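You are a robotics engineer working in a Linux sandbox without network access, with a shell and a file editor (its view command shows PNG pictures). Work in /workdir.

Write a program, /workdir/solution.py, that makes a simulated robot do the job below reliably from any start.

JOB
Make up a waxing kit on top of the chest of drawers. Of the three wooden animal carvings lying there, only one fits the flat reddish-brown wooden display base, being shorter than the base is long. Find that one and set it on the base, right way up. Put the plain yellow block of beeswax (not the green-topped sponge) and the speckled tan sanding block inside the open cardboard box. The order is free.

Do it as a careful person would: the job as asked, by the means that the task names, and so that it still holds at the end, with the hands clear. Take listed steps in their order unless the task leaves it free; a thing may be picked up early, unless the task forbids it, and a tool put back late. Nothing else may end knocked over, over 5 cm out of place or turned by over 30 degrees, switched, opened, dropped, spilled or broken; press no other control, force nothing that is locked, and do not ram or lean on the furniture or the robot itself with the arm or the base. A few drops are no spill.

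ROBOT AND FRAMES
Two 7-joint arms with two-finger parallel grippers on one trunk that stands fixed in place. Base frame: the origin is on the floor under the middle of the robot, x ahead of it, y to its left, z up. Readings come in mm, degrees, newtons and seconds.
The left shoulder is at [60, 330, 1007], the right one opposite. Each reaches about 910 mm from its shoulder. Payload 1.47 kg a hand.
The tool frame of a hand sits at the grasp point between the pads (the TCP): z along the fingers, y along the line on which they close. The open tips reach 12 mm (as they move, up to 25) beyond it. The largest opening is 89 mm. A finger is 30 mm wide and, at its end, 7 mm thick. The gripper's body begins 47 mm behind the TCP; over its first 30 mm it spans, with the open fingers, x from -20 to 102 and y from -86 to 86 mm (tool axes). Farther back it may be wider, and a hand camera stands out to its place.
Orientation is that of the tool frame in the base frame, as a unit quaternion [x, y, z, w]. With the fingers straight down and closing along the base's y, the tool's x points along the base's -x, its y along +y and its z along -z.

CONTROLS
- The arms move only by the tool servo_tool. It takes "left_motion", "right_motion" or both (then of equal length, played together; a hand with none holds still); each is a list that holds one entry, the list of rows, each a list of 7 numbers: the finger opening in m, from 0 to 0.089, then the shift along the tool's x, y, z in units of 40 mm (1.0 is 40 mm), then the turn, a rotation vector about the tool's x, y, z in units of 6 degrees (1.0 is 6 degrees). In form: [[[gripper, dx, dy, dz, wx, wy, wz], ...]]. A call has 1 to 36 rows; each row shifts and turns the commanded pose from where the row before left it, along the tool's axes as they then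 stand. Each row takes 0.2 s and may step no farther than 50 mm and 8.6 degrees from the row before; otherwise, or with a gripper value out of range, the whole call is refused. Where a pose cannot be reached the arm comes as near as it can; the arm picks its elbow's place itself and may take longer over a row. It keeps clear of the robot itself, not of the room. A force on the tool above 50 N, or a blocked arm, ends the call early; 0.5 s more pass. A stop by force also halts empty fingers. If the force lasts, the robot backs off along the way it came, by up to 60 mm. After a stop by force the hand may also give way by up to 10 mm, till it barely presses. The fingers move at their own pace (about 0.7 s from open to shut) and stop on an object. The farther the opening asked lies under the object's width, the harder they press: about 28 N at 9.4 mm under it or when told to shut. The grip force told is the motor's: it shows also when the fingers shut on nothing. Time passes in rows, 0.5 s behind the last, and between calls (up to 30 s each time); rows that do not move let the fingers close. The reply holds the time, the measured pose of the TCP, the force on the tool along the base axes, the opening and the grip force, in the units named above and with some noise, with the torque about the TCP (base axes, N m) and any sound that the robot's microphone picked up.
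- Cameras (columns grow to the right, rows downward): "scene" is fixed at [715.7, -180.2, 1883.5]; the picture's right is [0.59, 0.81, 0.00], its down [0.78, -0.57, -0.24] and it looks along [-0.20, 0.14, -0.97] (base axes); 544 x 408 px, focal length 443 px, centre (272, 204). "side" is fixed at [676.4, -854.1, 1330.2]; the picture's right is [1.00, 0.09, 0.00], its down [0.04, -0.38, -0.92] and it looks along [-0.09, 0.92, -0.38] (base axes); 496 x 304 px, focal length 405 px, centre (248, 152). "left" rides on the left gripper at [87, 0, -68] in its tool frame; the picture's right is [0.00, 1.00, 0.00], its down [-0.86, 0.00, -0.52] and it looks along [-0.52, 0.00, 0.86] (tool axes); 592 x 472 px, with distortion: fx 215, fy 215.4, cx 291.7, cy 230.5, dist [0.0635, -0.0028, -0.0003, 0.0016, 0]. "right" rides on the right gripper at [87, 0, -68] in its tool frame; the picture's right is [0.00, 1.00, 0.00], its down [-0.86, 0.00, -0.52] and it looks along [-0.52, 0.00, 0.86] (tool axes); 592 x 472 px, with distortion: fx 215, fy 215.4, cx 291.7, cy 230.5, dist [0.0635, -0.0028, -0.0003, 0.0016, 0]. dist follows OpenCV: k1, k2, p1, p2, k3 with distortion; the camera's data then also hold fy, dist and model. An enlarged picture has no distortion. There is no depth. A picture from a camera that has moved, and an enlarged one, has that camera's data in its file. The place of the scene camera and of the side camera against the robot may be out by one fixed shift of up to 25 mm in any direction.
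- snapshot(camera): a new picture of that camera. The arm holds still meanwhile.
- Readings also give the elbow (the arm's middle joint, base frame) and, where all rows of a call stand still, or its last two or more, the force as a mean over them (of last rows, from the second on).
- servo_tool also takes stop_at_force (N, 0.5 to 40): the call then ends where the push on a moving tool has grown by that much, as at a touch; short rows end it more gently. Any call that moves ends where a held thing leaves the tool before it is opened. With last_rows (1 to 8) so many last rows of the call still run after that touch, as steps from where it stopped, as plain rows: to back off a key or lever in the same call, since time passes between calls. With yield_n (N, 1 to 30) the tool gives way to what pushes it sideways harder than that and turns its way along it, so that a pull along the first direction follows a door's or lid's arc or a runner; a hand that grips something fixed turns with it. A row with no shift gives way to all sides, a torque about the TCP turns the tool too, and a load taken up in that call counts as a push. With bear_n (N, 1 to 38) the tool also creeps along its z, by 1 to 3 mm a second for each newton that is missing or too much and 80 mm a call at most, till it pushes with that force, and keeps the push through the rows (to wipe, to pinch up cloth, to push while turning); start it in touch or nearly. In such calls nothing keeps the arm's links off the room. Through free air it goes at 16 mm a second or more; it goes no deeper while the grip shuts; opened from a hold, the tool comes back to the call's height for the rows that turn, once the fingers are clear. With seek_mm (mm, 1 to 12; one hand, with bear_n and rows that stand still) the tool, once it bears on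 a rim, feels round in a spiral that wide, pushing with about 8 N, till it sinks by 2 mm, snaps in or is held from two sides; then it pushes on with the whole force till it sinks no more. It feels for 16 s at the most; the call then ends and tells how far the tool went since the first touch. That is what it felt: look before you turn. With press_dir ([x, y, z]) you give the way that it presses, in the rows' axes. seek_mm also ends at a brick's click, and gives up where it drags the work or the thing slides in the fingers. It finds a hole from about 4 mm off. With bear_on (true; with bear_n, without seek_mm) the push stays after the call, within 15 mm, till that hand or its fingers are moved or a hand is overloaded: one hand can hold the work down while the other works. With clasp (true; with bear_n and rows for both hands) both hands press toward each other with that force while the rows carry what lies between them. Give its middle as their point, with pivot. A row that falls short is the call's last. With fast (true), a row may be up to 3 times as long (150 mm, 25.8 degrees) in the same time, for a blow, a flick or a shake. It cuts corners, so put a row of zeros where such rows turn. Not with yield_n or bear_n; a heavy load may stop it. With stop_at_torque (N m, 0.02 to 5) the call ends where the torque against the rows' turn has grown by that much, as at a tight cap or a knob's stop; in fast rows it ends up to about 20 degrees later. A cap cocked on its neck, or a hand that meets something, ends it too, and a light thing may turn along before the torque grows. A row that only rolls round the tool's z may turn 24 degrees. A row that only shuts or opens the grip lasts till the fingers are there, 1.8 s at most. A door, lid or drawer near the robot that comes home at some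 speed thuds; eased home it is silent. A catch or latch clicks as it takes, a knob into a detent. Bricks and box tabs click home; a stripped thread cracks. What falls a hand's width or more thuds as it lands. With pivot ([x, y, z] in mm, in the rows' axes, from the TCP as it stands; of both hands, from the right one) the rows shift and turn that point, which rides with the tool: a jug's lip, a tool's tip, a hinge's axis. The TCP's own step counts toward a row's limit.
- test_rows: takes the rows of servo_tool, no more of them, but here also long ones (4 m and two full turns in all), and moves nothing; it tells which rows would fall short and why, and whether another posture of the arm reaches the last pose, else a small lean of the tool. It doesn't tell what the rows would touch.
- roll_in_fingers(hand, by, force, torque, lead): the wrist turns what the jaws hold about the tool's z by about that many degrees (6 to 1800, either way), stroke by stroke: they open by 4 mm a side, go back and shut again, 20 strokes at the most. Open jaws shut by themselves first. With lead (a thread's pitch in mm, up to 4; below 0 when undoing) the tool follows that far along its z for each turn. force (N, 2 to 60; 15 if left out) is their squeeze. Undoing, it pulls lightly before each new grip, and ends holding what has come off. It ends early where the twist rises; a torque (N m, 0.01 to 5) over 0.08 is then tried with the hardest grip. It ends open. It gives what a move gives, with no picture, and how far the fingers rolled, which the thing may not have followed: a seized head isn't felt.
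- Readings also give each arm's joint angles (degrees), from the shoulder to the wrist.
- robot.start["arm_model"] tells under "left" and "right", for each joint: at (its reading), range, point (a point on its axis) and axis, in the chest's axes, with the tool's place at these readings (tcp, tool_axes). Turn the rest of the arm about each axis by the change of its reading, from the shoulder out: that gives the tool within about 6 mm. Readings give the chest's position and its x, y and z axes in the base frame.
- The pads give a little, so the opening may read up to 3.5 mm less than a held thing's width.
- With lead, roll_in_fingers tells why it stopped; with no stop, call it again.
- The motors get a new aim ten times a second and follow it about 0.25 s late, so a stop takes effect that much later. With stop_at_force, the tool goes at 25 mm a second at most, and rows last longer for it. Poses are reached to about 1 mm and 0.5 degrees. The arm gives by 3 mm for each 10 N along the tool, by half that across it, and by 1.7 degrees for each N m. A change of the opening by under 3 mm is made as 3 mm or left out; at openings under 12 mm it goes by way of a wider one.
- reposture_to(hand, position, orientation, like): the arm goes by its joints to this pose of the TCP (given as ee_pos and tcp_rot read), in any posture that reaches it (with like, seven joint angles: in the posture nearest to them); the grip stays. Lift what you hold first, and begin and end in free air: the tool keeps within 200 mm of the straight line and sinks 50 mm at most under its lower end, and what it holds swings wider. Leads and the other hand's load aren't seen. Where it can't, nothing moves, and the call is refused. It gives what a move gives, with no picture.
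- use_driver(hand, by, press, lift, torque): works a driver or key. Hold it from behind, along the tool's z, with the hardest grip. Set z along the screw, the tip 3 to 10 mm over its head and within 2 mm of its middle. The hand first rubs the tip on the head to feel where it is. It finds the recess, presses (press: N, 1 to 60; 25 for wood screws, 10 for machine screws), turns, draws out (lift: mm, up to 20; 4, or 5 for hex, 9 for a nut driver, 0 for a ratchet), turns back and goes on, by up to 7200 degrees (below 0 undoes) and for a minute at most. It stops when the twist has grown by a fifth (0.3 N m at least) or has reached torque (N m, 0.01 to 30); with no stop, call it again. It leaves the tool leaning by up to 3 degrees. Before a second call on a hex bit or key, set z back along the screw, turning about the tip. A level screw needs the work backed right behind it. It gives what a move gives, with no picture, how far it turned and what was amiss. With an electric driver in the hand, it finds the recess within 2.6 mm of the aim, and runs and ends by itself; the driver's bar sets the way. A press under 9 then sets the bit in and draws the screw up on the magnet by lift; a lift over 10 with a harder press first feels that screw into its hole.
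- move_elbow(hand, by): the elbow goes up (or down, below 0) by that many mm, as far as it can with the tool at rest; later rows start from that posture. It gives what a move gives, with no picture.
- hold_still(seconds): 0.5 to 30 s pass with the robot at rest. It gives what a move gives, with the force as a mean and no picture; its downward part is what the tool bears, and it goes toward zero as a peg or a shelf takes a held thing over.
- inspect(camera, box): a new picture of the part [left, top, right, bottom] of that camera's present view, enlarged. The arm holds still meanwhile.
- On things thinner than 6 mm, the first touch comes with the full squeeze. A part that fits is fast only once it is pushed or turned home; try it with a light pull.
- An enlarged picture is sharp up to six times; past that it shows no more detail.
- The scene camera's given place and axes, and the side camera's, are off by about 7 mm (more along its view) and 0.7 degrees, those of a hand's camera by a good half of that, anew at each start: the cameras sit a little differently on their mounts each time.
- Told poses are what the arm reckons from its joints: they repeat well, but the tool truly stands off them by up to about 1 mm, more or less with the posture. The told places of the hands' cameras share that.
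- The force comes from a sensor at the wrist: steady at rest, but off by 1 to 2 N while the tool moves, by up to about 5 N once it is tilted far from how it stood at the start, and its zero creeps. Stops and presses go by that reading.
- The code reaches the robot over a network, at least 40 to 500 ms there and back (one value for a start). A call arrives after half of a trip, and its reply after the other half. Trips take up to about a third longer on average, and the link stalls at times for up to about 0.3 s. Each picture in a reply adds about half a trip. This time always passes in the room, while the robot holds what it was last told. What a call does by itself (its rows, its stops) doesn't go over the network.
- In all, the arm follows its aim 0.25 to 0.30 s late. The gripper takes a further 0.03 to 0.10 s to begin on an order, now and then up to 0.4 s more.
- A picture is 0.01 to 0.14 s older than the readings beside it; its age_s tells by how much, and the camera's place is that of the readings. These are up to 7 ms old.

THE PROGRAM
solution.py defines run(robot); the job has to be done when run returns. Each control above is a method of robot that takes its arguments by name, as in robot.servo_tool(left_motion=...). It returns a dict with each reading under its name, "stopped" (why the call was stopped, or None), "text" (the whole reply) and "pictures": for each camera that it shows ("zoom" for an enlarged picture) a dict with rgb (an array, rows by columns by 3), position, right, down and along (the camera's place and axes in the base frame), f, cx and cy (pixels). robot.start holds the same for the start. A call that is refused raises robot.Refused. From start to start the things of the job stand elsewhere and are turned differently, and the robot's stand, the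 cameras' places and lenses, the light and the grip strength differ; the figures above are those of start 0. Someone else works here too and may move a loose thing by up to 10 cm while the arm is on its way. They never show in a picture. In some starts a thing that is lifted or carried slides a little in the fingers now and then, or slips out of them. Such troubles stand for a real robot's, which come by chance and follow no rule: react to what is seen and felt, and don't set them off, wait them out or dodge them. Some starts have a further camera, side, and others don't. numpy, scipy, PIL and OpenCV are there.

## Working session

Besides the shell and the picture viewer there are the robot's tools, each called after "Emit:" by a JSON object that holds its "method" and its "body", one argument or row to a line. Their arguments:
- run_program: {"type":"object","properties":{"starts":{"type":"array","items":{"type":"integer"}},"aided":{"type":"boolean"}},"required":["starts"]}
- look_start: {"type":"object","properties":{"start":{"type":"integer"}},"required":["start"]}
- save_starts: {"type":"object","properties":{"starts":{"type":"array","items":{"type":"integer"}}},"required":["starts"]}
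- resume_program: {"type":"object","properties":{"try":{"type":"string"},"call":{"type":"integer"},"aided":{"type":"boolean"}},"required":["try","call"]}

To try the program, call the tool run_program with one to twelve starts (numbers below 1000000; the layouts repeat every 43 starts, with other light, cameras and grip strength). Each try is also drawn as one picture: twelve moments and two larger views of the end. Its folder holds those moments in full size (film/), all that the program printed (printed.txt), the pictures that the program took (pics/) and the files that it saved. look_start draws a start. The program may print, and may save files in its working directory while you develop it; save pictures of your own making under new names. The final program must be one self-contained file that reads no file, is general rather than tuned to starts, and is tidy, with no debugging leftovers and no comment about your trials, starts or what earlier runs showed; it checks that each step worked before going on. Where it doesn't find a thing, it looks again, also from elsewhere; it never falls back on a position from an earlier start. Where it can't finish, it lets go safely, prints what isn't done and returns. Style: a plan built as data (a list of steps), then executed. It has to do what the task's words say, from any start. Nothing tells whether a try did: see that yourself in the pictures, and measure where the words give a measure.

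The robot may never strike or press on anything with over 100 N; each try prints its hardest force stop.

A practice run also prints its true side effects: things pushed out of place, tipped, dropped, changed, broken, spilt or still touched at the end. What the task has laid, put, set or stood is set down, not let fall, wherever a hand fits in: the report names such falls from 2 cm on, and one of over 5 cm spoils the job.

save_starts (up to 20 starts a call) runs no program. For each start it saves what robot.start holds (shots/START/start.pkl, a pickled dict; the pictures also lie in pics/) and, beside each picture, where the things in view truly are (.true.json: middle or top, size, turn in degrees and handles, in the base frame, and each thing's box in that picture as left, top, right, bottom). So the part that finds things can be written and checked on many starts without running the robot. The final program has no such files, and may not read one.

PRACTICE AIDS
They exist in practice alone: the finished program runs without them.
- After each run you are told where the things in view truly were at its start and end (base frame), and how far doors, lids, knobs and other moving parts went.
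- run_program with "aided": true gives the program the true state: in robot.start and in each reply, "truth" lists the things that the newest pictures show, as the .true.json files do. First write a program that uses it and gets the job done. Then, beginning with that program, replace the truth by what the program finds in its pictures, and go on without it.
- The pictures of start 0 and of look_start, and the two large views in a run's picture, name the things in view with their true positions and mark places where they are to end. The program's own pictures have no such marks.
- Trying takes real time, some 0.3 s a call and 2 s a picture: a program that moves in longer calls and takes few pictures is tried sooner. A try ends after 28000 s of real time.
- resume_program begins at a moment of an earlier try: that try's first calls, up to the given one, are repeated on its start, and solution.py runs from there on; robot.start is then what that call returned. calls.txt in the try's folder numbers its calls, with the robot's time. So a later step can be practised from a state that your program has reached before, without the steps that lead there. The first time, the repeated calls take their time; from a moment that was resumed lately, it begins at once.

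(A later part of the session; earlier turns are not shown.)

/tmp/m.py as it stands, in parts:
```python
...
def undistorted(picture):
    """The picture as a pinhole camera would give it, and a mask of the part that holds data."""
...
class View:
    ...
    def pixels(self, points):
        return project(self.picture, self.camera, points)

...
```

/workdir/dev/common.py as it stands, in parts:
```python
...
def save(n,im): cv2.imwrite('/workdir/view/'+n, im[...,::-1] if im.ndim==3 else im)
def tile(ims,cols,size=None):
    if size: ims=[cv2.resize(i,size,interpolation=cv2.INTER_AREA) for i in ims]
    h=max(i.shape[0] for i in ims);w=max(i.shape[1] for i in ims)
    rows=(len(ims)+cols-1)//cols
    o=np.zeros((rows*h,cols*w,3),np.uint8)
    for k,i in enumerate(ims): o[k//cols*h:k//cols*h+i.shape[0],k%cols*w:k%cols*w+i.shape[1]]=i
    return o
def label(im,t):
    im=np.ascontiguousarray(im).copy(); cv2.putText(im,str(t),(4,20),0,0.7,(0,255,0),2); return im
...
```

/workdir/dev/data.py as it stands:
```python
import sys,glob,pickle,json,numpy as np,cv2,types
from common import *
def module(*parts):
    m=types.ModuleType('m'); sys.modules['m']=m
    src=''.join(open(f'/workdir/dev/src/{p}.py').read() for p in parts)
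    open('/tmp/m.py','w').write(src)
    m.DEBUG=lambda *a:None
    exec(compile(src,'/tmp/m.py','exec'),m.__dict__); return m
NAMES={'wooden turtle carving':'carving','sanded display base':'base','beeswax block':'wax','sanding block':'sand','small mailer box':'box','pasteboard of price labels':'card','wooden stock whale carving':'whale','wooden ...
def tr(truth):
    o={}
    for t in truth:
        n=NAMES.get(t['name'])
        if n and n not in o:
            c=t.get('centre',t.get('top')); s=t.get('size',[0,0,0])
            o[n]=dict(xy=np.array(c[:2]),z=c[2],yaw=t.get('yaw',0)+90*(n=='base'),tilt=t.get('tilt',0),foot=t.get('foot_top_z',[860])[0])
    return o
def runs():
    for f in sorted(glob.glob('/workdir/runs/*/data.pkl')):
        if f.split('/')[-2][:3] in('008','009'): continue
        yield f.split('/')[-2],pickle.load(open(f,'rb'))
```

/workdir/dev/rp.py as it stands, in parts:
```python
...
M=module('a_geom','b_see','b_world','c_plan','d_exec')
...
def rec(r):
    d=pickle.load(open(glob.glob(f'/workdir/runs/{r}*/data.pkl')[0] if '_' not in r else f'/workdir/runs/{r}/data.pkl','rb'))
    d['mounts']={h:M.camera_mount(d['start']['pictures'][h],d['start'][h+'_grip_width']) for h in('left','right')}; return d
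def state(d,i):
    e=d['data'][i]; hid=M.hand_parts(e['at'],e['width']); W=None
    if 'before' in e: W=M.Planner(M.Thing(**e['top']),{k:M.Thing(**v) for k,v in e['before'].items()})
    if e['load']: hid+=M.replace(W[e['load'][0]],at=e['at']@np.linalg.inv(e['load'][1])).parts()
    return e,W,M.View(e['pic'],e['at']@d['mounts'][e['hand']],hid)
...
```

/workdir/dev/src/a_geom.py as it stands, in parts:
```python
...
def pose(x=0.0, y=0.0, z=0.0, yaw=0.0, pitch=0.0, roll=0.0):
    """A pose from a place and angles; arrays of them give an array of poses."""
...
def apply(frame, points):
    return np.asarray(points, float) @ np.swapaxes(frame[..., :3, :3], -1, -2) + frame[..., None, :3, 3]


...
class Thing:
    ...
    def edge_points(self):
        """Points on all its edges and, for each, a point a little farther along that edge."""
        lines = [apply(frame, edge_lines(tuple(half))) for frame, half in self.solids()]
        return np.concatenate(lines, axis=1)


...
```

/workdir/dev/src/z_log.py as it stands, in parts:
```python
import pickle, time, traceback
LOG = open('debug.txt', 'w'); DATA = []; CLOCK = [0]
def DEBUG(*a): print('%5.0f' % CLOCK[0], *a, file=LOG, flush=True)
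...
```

Emit:
{"method": "run_program", "body": {
  "starts": [24,25,26,27,28,29],
  "aided": true
}}

```text
start 24: the program ran to its end; ended at 590 s after 263 calls; force stops 0; side effects: none; picture: runs/019_start24/film.png
truly, at the start (base frame, mm): wooden turtle carving middle [591.0, 90.0, 872.0], turned -97.0 degrees; sanded display base middle [781.0, 184.0, 870.0], turned -20.0 degrees; beeswax block middle [649.0, -189.0, 872.0], turned 180.0 degrees; small mailer box top [848.0, 22.0, 863.0], turned 174.0 degrees; sanding block middle [731.0, -353.0, 875.0], turned -39.0 degrees; turtle price label middle [572.0, -25.0, 861.0], turned -90.0 degrees; whale price label middle [604.0, -25.0, 861.0], turned -90.0 degrees; pasteboard of price labels middle [588.0, -50.0, 861.0], turned 0.0 degrees; dolphin price label middle [572.0, -75.0, 861.0], turned -90.0 degrees; small mailer box second short flap middle [732.0, 34.0, 968.0], turned to 102.0 degrees (shut 0.0, open 110.0); shark price label middle [604.0, -75.0, 861.0], turned -90.0 degrees
truly, at the end (base frame, mm): wooden turtle carving middle [779.0, 187.0, 892.0], turned 101.0 degrees; sanded display base middle [781.0, 184.0, 870.0], turned -20.0 degrees; beeswax block middle [908.0, 16.0, 876.0], turned -138.0 degrees; small mailer box top [846.0, 15.0, 863.0], turned 175.0 degrees; sanding block middle [807.0, 20.0, 879.0], turned 35.0 degrees
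truly, parts that move: small mailer box second short flap turns from 0 (shut) to 110 (open) degrees: 102 at the start, 100.8 to 102 on the way, 100.9 at the end; small mailer box front long flap turns from 0 (shut) to 110 (open) degrees: 104 at the start, 103.9 to 104.2 on the way, 104.2 at the end; small mailer box back long flap turns from 0 (shut) to 110 (open) degrees: 100 at the start, 100 to 101.6 on the way, 101.6 at the end; small mailer box first short flap turns from 0 (shut) to 110 (open) degrees: 98 at the start, 96.9 to 98.5 on the way, 98.3 at the end; top chest drawer slides from 0 (shut) to 393 (open) mm: 0 at the start, 0 to 0 on the way, 0 at the end
Trying to set the carving that fits on the display base: the short carving slipped out of the fingers.
Trying to set the carving that fits on the display base: the short carving slipped out of the fingers.
Trying to set the carving that fits on the display base: the short carving slipped out of the fingers.
Trying to put the sanding block in the box: the sanding block slipped out of the fingers.
Trying to put the sanding block in the box: the sanding block slipped out of the fingers.
The waxing kit is made up.

start 25: the program ran to its end; ended at 407 s after 241 calls; force stops 0; side effects: none; picture: runs/019_start25/film.png
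truly, at the start (base frame, mm): wooden turtle carving middle [602.0, 181.0, 872.0], turned 134.0 degrees; sanded display base middle [730.0, 165.0, 870.0], turned 0.0 degrees; beeswax block middle [594.0, -285.0, 872.0], turned -173.0 degrees; small mailer box top [845.0, -41.0, 863.0], turned 101.0 degrees; sanding block middle [769.0, -267.0, 875.0], turned -142.0 degrees; dolphin price label middle [572.0, -100.0, 861.0], turned -90.0 degrees
truly, at the end (base frame, mm): wooden turtle carving middle [731.0, 165.0, 892.0], turned 90.0 degrees; sanded display base middle [730.0, 165.0, 870.0], turned 0.0 degrees; beeswax block middle [838.0, 18.0, 876.0], turned -126.0 degrees; small mailer box top [844.0, -40.0, 863.0], turned 101.0 degrees; sanding block middle [852.0, -80.0, 879.0], turned -119.0 degrees
truly, parts that move: small mailer box second short flap turns from 0 (shut) to 110 (open) degrees: 102 at the start, 100.7 to 102 on the way, 100.7 at the end; small mailer box back long flap turns from 0 (shut) to 110 (open) degrees: 100 at the start, 100 to 100.1 on the way, 100.1 at the end; small mailer box first short flap turns from 0 (shut) to 110 (open) degrees: 98 at the start, 98 to 98 on the way, 98 at the end; small mailer box front long flap turns from 0 (shut) to 110 (open) degrees: 104 at the start, 104 to 104.1 on the way, 104.1 at the end
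Trying to put the sanding block in the box: the sanding block slipped out of the fingers.
Trying to put the sanding block in the box: the sanding block slipped out of the fingers.
Trying to put the sanding block in the box: the sanding block is not where it was.
Trying to put the beeswax in the box: the beeswax slipped out of the fingers.
Trying to put the beeswax in the box: the beeswax slipped out of the fingers.
The waxing kit is made up.

start 26: the program ran to its end; ended at 282 s after 151 calls; force stops 0; side effects: none; picture: runs/019_start26/film.png
truly, at the start (base frame, mm): wooden turtle carving middle [565.0, 78.0, 872.0], turned -69.0 degrees; sanded display base middle [798.0, 215.0, 870.0], turned -84.0 degrees; beeswax block middle [748.0, -213.0, 872.0], turned -139.0 degrees; small mailer box top [846.0, -53.0, 863.0], turned 174.0 degrees; sanding block middle [631.0, -313.0, 875.0], turned -57.0 degrees; dolphin price label middle [572.0, -66.0, 861.0], turned -90.0 degrees; turtle price label middle [572.0, -16.0, 861.0], turned -90.0 degrees; pasteboard of price labels middle [588.0, -41.0, 861.0], turned 0.0 degrees; shark price label middle [604.0, -66.0, 861.0], turned -90.0 degrees; whale price label middle [604.0, -16.0, 861.0], turned -90.0 degrees; small mailer box second short flap middle [730.0, -41.0, 968.0], turned to 102.0 degrees (shut 0.0, open 110.0)
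truly, at the end (base frame, mm): wooden turtle carving middle [796.0, 214.0, 892.0], turned 5.0 degrees; sanded display base middle [798.0, 215.0, 870.0], turned -84.0 degrees; beeswax block middle [904.0, -55.0, 876.0], turned -138.0 degrees; small mailer box top [845.0, -52.0, 863.0], turned 174.0 degrees; sanding block middle [805.0, -47.0, 879.0], turned 34.0 degrees
truly, parts that move: small mailer box second short flap turns from 0 (shut) to 110 (open) degrees: 102 at the start, 100.6 to 102 on the way, 100.6 at the end; small mailer box front long flap turns from 0 (shut) to 110 (open) degrees: 104 at the start, 104 to 104.6 on the way, 104.6 at the end; small mailer box back long flap turns from 0 (shut) to 110 (open) degrees: 100 at the start, 100 to 100.4 on the way, 100.4 at the end; small mailer box first short flap turns from 0 (shut) to 110 (open) degrees: 98 at the start, 98 to 101.8 on the way, 101.8 at the end; top chest drawer slides from 0 (shut) to 393 (open) mm: 0 at the start, 0 to 0 on the way, 0 at the end
The waxing kit is made up.

start 27: the program ran to its end; ended at 281 s after 148 calls; force stops 0; side effects: none; picture: runs/019_start27/film.png
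truly, at the start (base frame, mm): wooden turtle carving middle [579.0, 5.0, 872.0], turned 128.0 degrees; sanded display base middle [785.0, 81.0, 870.0], turned -140.0 degrees; beeswax block middle [747.0, -393.0, 872.0], turned 153.0 degrees; small mailer box top [854.0, -198.0, 863.0], turned -139.0 degrees; sanding block middle [559.0, -346.0, 875.0], turned 136.0 degrees; dolphin price label middle [572.0, -157.0, 861.0], turned -90.0 degrees; turtle price label middle [572.0, -107.0, 861.0], turned -90.0 degrees
truly, at the end (base frame, mm): wooden turtle carving middle [787.0, 79.0, 892.0], turned 132.0 degrees; sanded display base middle [785.0, 81.0, 870.0], turned -140.0 degrees; beeswax block middle [901.0, -161.0, 876.0], turned 174.0 degrees; small mailer box top [856.0, -197.0, 863.0], turned -138.0 degrees; sanding block middle [826.0, -224.0, 879.0], turned -178.0 degrees
truly, parts that move: small mailer box front long flap turns from 0 (shut) to 110 (open) degrees: 104 at the start, 100.5 to 104 on the way, 100.5 at the end; small mailer box second short flap turns from 0 (shut) to 110 (open) degrees: 102 at the start, 102 to 102.1 on the way, 102.1 at the end; small mailer box back long flap turns from 0 (shut) to 110 (open) degrees: 100 at the start, 100 to 100.1 on the way, 100.1 at the end; small mailer box first short flap turns from 0 (shut) to 110 (open) degrees: 98 at the start, 98 to 98.3 on the way, 98.3 at the end; top chest drawer slides from 0 (shut) to 393 (open) mm: 0 at the start, 0 to 0 on the way, 0 at the end; second chest drawer slides from 0 (shut) to 393 (open) mm: 0 at the start, 0 to 0 on the way, 0 at the end
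Trying to put the sanding block in the box: the sanding block is not where it was.
The waxing kit is made up.

start 28: the program ran to its end; ended at 362 s after 172 calls; force stops 0; side effects: none; picture: runs/019_start28/film.png
truly, at the start (base frame, mm): wooden turtle carving middle [532.0, 161.0, 872.0], turned 94.0 degrees; sanded display base middle [826.0, 182.0, 870.0], turned -61.0 degrees; beeswax block middle [613.0, -123.0, 872.0], turned -61.0 degrees; small mailer box top [855.0, -49.0, 863.0], turned 3.0 degrees; sanding block middle [776.0, -264.0, 875.0], turned 32.0 degrees; dolphin price label middle [532.0, -45.0, 861.0], turned -90.0 degrees; pasteboard of price labels middle [548.0, -20.0, 861.0], turned 0.0 degrees; shark price label middle [564.0, -45.0, 861.0], turned -90.0 degrees; turtle price label middle [532.0, 5.0, 861.0], turned -90.0 degrees; whale price label middle [564.0, 5.0, 861.0], turned -90.0 degrees; small mailer box first short flap middle [741.0, -54.0, 969.0], turned to 98.0 degrees (shut 0.0, open 110.0)
truly, at the end (base frame, mm): wooden turtle carving middle [829.0, 183.0, 892.0], turned -152.0 degrees; sanded display base middle [826.0, 182.0, 870.0], turned -61.0 degrees; beeswax block middle [913.0, -41.0, 876.0], turned 50.0 degrees; small mailer box top [855.0, -48.0, 863.0], turned 3.0 degrees; sanding block middle [815.0, -50.0, 879.0], turned 43.0 degrees
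truly, parts that move: small mailer box first short flap turns from 0 (shut) to 110 (open) degrees: 98 at the start, 98 to 98.1 on the way, 98.1 at the end; small mailer box back long flap turns from 0 (shut) to 110 (open) degrees: 100 at the start, 100 to 103.4 on the way, 100.2 at the end; small mailer box front long flap turns from 0 (shut) to 110 (open) degrees: 104 at the start, 104 to 104.1 on the way, 104.1 at the end; small mailer box second short flap turns from 0 (shut) to 110 (open) degrees: 102 at the start, 102 to 102.1 on the way, 102.1 at the end; top chest drawer slides from 0 (shut) to 393 (open) mm: 0 at the start, 0 to 0 on the way, 0 at the end; second chest drawer slides from 0 (shut) to 393 (open) mm: 0 at the start, 0 to 0 on the way, 0 at the end
Trying to set the carving that fits on the display base: the fingers closed to 0 mm on the short carving.
The waxing kit is made up.

start 29: the program ran to its end; ended at 354 s after 198 calls; force stops 0; side effects: none; picture: runs/019_start29/film.png
truly, at the start (base frame, mm): wooden turtle carving middle [604.0, 6.0, 872.0], turned -151.0 degrees; sanded display base middle [780.0, 105.0, 870.0], turned 0.0 degrees; beeswax block middle [652.0, -236.0, 872.0], turned 166.0 degrees; small mailer box top [831.0, -113.0, 863.0], turned 48.0 degrees; sanding block middle [598.0, -388.0, 875.0], turned -163.0 degrees; turtle price label middle [622.0, -110.0, 861.0], turned -90.0 degrees; whale price label middle [654.0, -110.0, 861.0], turned -90.0 degrees; pasteboard of price labels middle [638.0, -135.0, 861.0], turned 0.0 degrees; wooden stock whale carving middle [680.0, 255.0, 879.0], turned 0.0 degrees
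truly, at the end (base frame, mm): wooden turtle carving middle [784.0, 102.0, 892.0], turned 101.0 degrees; sanded display base middle [780.0, 105.0, 870.0], turned 0.0 degrees; beeswax block middle [871.0, -78.0, 876.0], turned -179.0 degrees; small mailer box top [830.0, -116.0, 863.0], turned 48.0 degrees; sanding block middle [804.0, -147.0, 879.0], turned -172.0 degrees
truly, parts that move: small mailer box back long flap turns from 0 (shut) to 110 (open) degrees: 100 at the start, 100 to 101.2 on the way, 101.2 at the end; small mailer box second short flap turns from 0 (shut) to 110 (open) degrees: 102 at the start, 102 to 102.1 on the way, 102.1 at the end; small mailer box first short flap turns from 0 (shut) to 110 (open) degrees: 98 at the start, 98 to 98.1 on the way, 98.1 at the end; small mailer box front long flap turns from 0 (shut) to 110 (open) degrees: 104 at the start, 104 to 104.1 on the way, 104.1 at the end; top chest drawer slides from 0 (shut) to 393 (open) mm: 0 at the start, 0 to 0 on the way, 0 at the end
The waxing kit is made up.
```

```bash
cd /workdir/runs; for f in 019_start*/debug.txt 018_start23/debug.txt; do grep -B6 -H "trouble.*slipped" $f | grep -v -E "observe|view" | sed 's/debug.txt//; s/stopped in row/row/; s/: the held.*//; s/^0.._start//' ; done | cut -c1-120 | grep -A9 -E "grip 0|^--" | head -90;  for s in 24 25 26 27 28 29; do echo "--- $s"; grep -E "BIG|further|lowered|refused" 019_start$s/debug.txt | cut -c1-120; done
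```

```text
24/-   55 grip 0 46.4
24/-   57 move left [596. 144. 922.] [7.8 0.2] 0.0 row 5 (left hand)
24/:   57 trouble the short carving slipped out of the fingers
--
24/-   80 move left [604. 178. 926.] [1.  0.1] 61.1 None
24/-   86 move left [594. 131. 889.] [1.1 0.1] 61.1 None
24/-   88 grip 0 46.4
24/-   90 move left [600. 167. 917.] [14.4  0.3] 0.0 row 5 (left hand)
24/:   90 trouble the short carving slipped out of the fingers
--
24/-  114 move left [608. 195. 927.] [1.2 0.5] 62.1 None
24/-  119 move left [598. 151. 889.] [0.7 0.3] 62.1 None
24/-  121 grip 0 46.4
24/-  124 move left [608. 197. 926.] [1.6 0.2] 0.0 row 5 (left hand)
24/:  124 trouble the short carving slipped out of the fingers
--
24/-  262 move right [ 743. -361.  896.] [0.5 0.1] 79.7 None
24/-  264 grip 0 62.1
24/-  266 move right [ 731. -351.  955.] [0.5 0. ] 62.1 None
24/-  268 move right [ 728. -336. 1064.] [440.5  39.1] 0.0 row 5 (right hand)
24/:  268 trouble the sanding block slipped out of the fingers
--
24/-  337 move right [ 803. -304.  898.] [0.8 0.2] 80.0 None
24/-  339 grip 0 62.1
24/-  341 move right [ 787. -304.  955.] [0.6 0. ] 62.1 None
24/-  343 move right [ 782. -289. 1065.] [407.9   3.4] 0.0 row 5 (right hand)
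24/:  343 trouble the sanding block slipped out of the fingers
25/-  152 move right [ 792. -303.  896.] [1.  0.1] 79.9 None
25/-  154 grip 0 62.2
25/-  156 move right [ 775. -304.  954.] [1.1 0. ] 62.2 None
25/-  157 move right [ 775. -304. 1059.] [247.5  56.1] 0.0 row 4 (right hand)
25/:  157 trouble the sanding block slipped out of the fingers
--
25/-  175 move right [ 762. -309.  955.] [1.  0.3] 79.9 None
25/-  180 move right [ 779. -308.  896.] [1.2 0.3] 79.9 None
25/-  182 grip 0 62.2
25/-  183 move right [ 765. -308.  950.] [5.  0.2] 20.4 row 5 (right hand)
25/:  183 trouble the sanding block slipped out of the fingers
--
25/-  272 move right [ 579. -287.  950.] [1.  0.2] 68.1 None
25/-  276 move right [ 600. -284.  893.] [0.4 0.3] 68.1 None
25/-  278 grip 0 50.0
25/-  280 move right [ 583. -286.  939.] [10.8  0.2] 8.5 row 5 (right hand)
25/:  280 trouble the beeswax slipped out of the fingers
--
25/-  296 move right [ 571. -288.  950.] [1.6 0.4] 68.1 None
25/-  301 move right [ 594. -285.  893.] [0.3 0.4] 68.1 None
25/-  303 grip 0 50.0
25/-  304 move right [ 576. -288.  944.] [6.3 0.1] 0.0 row 5 (right hand)
25/:  304 trouble the beeswax slipped out of the fingers
23/-  126 move right [ 606. -365.  955.] [1.2 0. ] 62.1 None
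23/-  131 move right [ 738. -163. 1068.] [0.8 0.2] 62.1 None
23/-  134 grip 74.1 73.9
23/-  136 grip 0 0.0
23/:  136 trouble the sanding block slipped out of the fingers
--
23/-  219 move right [ 745. -372.  949.] [0.9 0. ] 49.9 None
23/-  224 move right [ 754.  -75. 1062.] [1.6 0.5] 49.9 None
23/-  227 grip 61.9 62.4
23/-  228 grip 0 0.0
23/:  228 trouble the beeswax slipped out of the fingers
--
23/-  243 move right [ 741.  -90. 1045.] [2.4 0.5] 67.8 None
23/-  252 move right [760. -76. 896.] [1.  0.3] 67.8 None
23/-  254 grip 0 49.9
23/-  257 move right [750. -85. 962.] [29.4  0.3] 0.0 row 16 (right hand)
23/:  257 trouble the beeswax slipped out of the fingers
--- 24
  176 lowered [-0.2  4.5  4.4]
  188   view 16 ['carving 3.2 31.1 BIG', 'base 1.9 0.8'] 1.0s {'carving': (777, 184, 132), 'base': (783, 184, 71)}
  317 lowered [ 0.8 -0.6 -0.4]
  393 lowered [ 0.5  1.  -0.9]
  439 lowered [-0.4  0.6  2.6]
  505 lowered [1.3 0.3 8.8]
  580   view 45 ['carving 3.9 -7.1 BIG', 'base 1.4 0.7'] 1.2s {'base': (782, 184, 71), 'carving': (780, 191, 94)}
--- 25
   53 lowered [0.3 0.8 3.7]
  100 lowered [ 0.3  0.6 13.7]
  251 lowered [-0.2 -0.3  2.1]
  348 lowered [-0.2  0.6  9.7]
  397   view 44 ['carving 3.0 5.8 BIG', 'base 0.9 -0.1'] 0.9s {'base': (731, 165, 90), 'carving': (728, 166, 96)}
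--- 26
   55 lowered [ 0.7 -0.5  1.1]
  104 lowered [ 1.   0.6 -0.5]
  170 lowered [0.5 0.6 0.5]
  224 lowered [ 0.3 -0.2  1.8]
--- 27
   55 lowered [ 1.1 -0.6  1.2]
  168 lowered [-0.2  0.5  3.5]
  219 lowered [-0.2  0.4  3.9]
  277   view 29 ['wax 2.9 -2.0', 'box 0.4 0.0', 'sand 1.4 5.0 BIG', 'box 0.4 0.0'] 1.1s {'box': (856, -197, 42), 'sand':
--- 28
   97 lowered [ 1.2 -0.2  0. ]
  150 lowered [1.4 0.8 0. ]
  235 lowered [0.5 0.8 0.7]
  296 lowered [ 0.1 -0.   1.1]
--- 29
  102 lowered [ 1.8 -1.3  0.3]
  149 lowered [ 1.2  0.8 -0.3]
  178 lowered [ 0.7  0.4 -0.4]
  246 lowered [0.4 0.9 0.7]
  296 lowered [-0.1 -0.4  1.4]
```

```bash
cd /workdir/dev; cat > t_held.py <<'EOF'
from rp import *
N={'wooden turtle carving':'carving','beeswax block':'wax','sanding block':'sand'}
ims=[]
for r in sys.argv[1:]:
    d=rec(r)
    for i,e in enumerate(d['data']):
        if e['load']:
            e,W,v=state(d,i); n=e['load'][0]; t=M.replace(W[n],at=e['at']@np.linalg.inv(e['load'][1]))
            T=[x for x in e['truth'] if N.get(x['name'])==n]
            if T: print(r,i,n,(np.linalg.inv(t.at@M.pose(z=t.size[2]/2))@np.r_[T[0]['centre'],1])[:3].round(1),{k:v for k,v in T[0].items() if k not in('name','centre','box','px')})
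            im=M.undistorted(e['pic'])[0].astype(np.uint8)
            for u in v.pixels(M.apply(t.at,t.shape) if n=='carving' else t.edge_points()[0]): cv2.circle(im,(int(u[0]+.5),int(u[1]+.5)),1,(0,255,0),-1)
            ims.append(label(im[60:,100:500].copy(),f'{r}:{i}'))
save('g.png',tile(ims[:9],3))
EOF
python t_held.py 019_start24 019_start25 019_start27 019_start26 014_start12 014_start13 014_start14 014_start15 013_start4 013_start8| cut -c1-200
```

```text
019_start24 15 carving [-2.6  0.4  0.5] {'size': [86.0, 89.0, 24.0], 'yaw': 100.0, 'tilt': 5, 'foot_top_z': [908.0, 941.0]}
019_start24 35 sand [-0.5 -1.5 -0.3] {'size': [110.0, 62.0, 30.0], 'yaw': 1.0, 'tilt': 6, 'foot_top_z': [1022.0, 1064.0]}
019_start24 40 wax [ 0.6 -1.2 -2.9] {'size': [80.0, 50.0, 25.0], 'yaw': -157.0, 'tilt': 9, 'foot_top_z': [1017.0, 1054.0]}
019_start25 6 carving [-1.5 -0.4 -1. ] {'size': [86.0, 89.0, 24.0], 'yaw': 90.0, 'tilt': 4, 'foot_top_z': [909.0, 940.0]}
019_start25 28 sand [-0.5  0.4 -1. ] {'size': [110.0, 62.0, 30.0], 'yaw': -123.0, 'tilt': 4, 'foot_top_z': [1023.0, 1061.0]}
019_start25 39 wax [ 0.4  0.  -3.4] {'size': [80.0, 50.0, 25.0], 'yaw': -145.0, 'tilt': 7, 'foot_top_z': [1019.0, 1055.0]}
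019_start27 6 carving [-2.4  0.5  0.2] {'size': [86.0, 89.0, 24.0], 'yaw': 132.0, 'tilt': 3, 'foot_top_z': [909.0, 939.0]}
019_start27 18 sand [ 0.8  0.3 -2.2] {'size': [110.0, 62.0, 30.0], 'yaw': -137.0, 'tilt': 6, 'foot_top_z': [1018.0, 1061.0]}
019_start27 23 wax [-0.9  0.1  0.4] {'size': [80.0, 50.0, 25.0], 'yaw': -159.0, 'tilt': 2, 'foot_top_z': [1027.0, 1055.0]}
019_start26 6 carving [-2.3  0.3 -1.1] {'size': [86.0, 89.0, 24.0], 'yaw': 6.0, 'tilt': 0, 'foot_top_z': [912.0, 936.0]}
019_start26 16 sand [-1.4 -0.5  0.4] {'size': [110.0, 62.0, 30.0], 'yaw': -8.0, 'tilt': 4, 'foot_top_z': [1023.0, 1061.0]}
019_start26 21 wax [-1.2  0.  -1.4] {'size': [80.0, 50.0, 25.0], 'yaw': -165.0, 'tilt': 6, 'foot_top_z': [1023.0, 1056.0]}
014_start12 10 carving [-2.7 -1.4  0.1] {'size': [86.0, 89.0, 24.0], 'yaw': -21.0, 'tilt': 0, 'foot_top_z': [935.0, 960.0]}
014_start12 18 sand [-2.   0.3 -0.6] {'size': [110.0, 62.0, 30.0], 'yaw': -10.0, 'tilt': 6, 'foot_top_z': [1020.0, 1062.0]}
014_start12 23 wax [-0.7 -0.3  0.2] {'size': [80.0, 50.0, 25.0], 'yaw': 11.0, 'tilt': 5, 'foot_top_z': [1025.0, 1057.0]}
014_start13 9 carving [-1.4 -0.3 -0.5] {'size': [86.0, 89.0, 24.0], 'yaw': 148.0, 'tilt': 1, 'foot_top_z': [933.0, 959.0]}
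014_start13 21 sand [-0.2 -0.4 -2.5] {'size': [110.0, 62.0, 30.0], 'yaw': -6.0, 'tilt': 5, 'foot_top_z': [1021.0, 1061.0]}
014_start13 30 wax [-1.  -0.4 -0.5] {'size': [80.0, 50.0, 25.0], 'yaw': 16.0, 'tilt': 6, 'foot_top_z': [1023.0, 1057.0]}
014_start14 10 carving [-1.  -0.8 -0.6] {'size': [86.0, 89.0, 24.0], 'yaw': -132.0, 'tilt': 5, 'foot_top_z': [928.0, 961.0]}
014_start14 16 sand [-0.5  0.1 -1.7] {'size': [110.0, 62.0, 30.0], 'yaw': 47.0, 'tilt': 2, 'foot_top_z': [1024.0, 1058.0]}
014_start14 21 wax [0.1 0.5 0.6] {'size': [80.0, 50.0, 25.0], 'yaw': 25.0, 'tilt': 1, 'foot_top_z': [1027.0, 1053.0]}
014_start15 9 carving [-1.8  0.4 -1.2] {'size': [86.0, 89.0, 24.0], 'yaw': -10.0, 'tilt': 0, 'foot_top_z': [934.0, 958.0]}
014_start15 20 sand [ 0.1 -0.2 -1. ] {'size': [110.0, 62.0, 30.0], 'yaw': -131.0, 'tilt': 6, 'foot_top_z': [1018.0, 1062.0]}
014_start15 25 wax [ 1.   0.2 -0.6] {'size': [80.0, 50.0, 25.0], 'yaw': -154.0, 'tilt': 4, 'foot_top_z': [1023.0, 1055.0]}
013_start4 12 carving [-1.4 -0.4 -0.5] {'size': [86.0, 89.0, 24.0], 'yaw': 56.0, 'tilt': 0, 'foot_top_z': [929.0, 954.0]}
013_start4 20 sand [-0.5  0.6  0. ] {'size': [110.0, 62.0, 30.0], 'yaw': -45.0, 'tilt': 6, 'foot_top_z': [1022.0, 1064.0]}
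013_start4 25 wax [-0.2  0.2 -2.4] {'size': [80.0, 50.0, 25.0], 'yaw': -23.0, 'tilt': 5, 'foot_top_z': [1025.0, 1056.0]}
013_start8 9 carving [-2.9 -0.1 -2. ] {'size': [86.0, 89.0, 24.0], 'yaw': -11.0, 'tilt': 0, 'foot_top_z': [933.0, 958.0]}
013_start8 25 sand [0.4 0.6 0.3] {'size': [110.0, 62.0, 30.0], 'yaw': 152.0, 'tilt': 6, 'foot_top_z': [1020.0, 1064.0]}
013_start8 30 wax [ 0.5 -0.3  0.8] {'size': [80.0, 50.0, 25.0], 'yaw': 174.0, 'tilt': 2, 'foot_top_z': [1027.0, 1055.0]}
```

View /workdir/view/g.png

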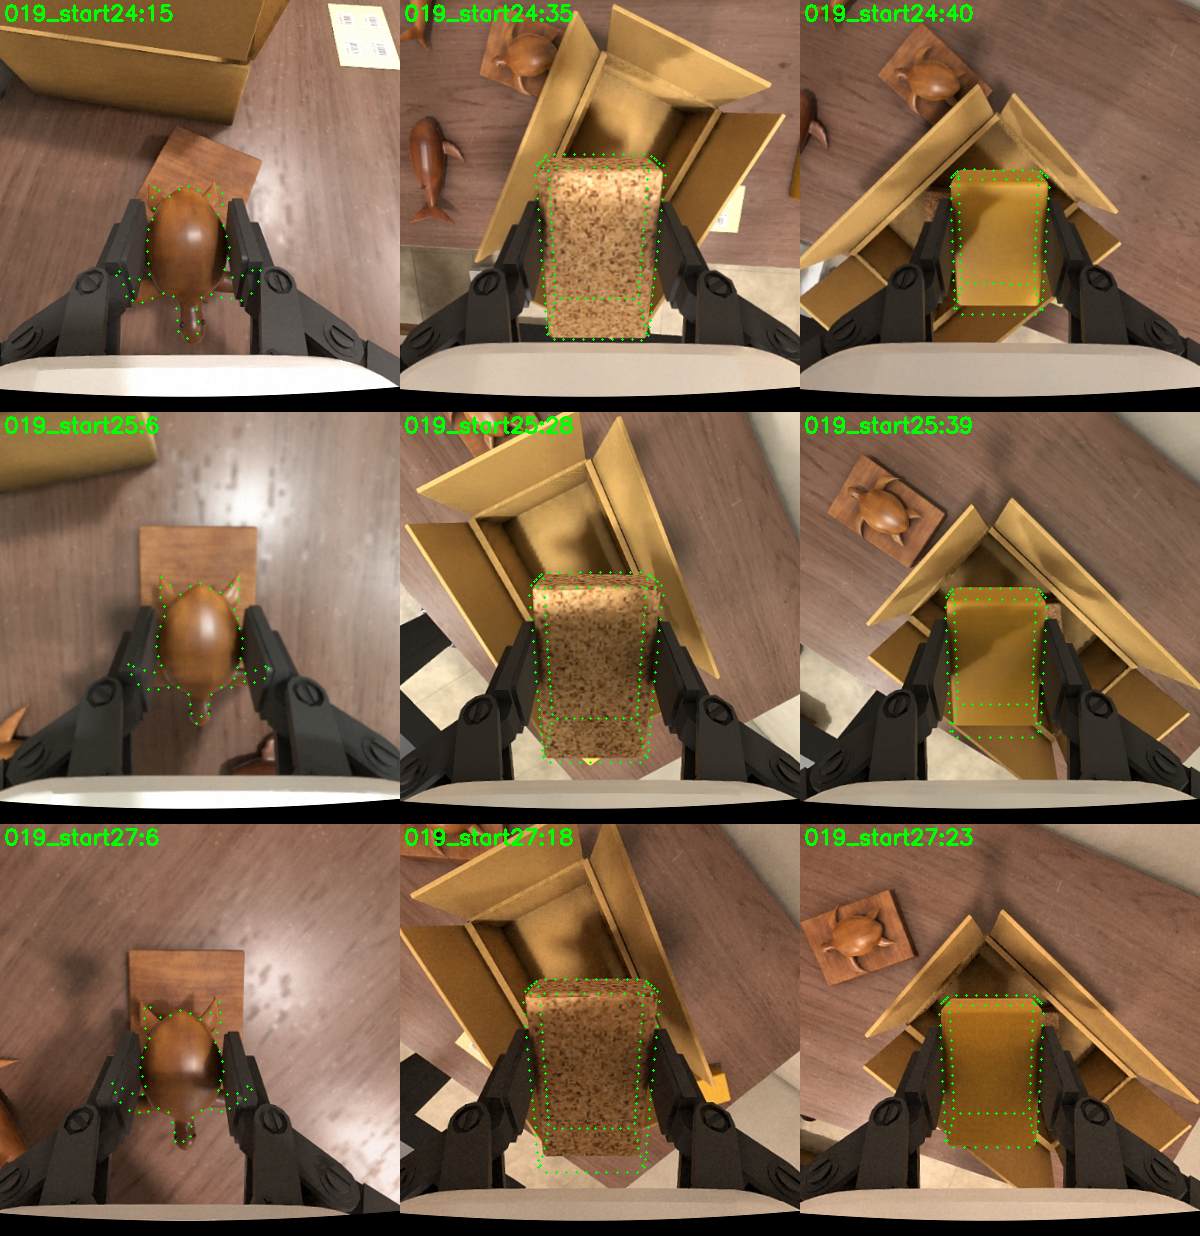

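```bash
cd /workdir/dev; ls; cat build.sh; wc -l src/*; ls /workdir/runs | tail -20
```

```text
a.py
build.sh
c.py
col.py
common.py
data.py
dry.py
dry_show.py
e1.py
e2.py
e3.py
f.py
f2.py
f3.py
g.py
kin0.py
lib0.py
opt.py
opt2.py
opt3.py
rp.py
src
t_axis.py
t_blob.py
t_cal.py
t_carv.py
t_carv2.py
t_carv3.py
t_col.py
t_fit.py
t_flap.py
t_held.py
t_inbox.py
t_look.py
t_reseat.py
t_search.py
t_show.py
t_survey.py
t_top.py
t_trace.py
t_trace2.py
t_v.py
vis.py
cd /workdir/dev/src; cat a_geom.py b_see.py b_world.py c_plan.py d_exec.py z_log.py > /workdir/solution.py; python -m py_compile /workdir/solution.py && wc -l /workdir/solution.py
  312 src/a_geom.py
  306 src/b_see.py
  185 src/b_world.py
  304 src/c_plan.py
  417 src/d_exec.py
    7 src/r1.py
   68 src/z_aided.py
    7 src/z_drop.py
   30 src/z_log.py
 1636 total
014_start12
014_start13
014_start14
014_start15
014_start16
015_start17
015_start18
015_start19
016_start17
017_start17
017_start21
017_start22
018_start22
018_start23
019_start24
019_start25
019_start26
019_start27
019_start28
019_start29
```

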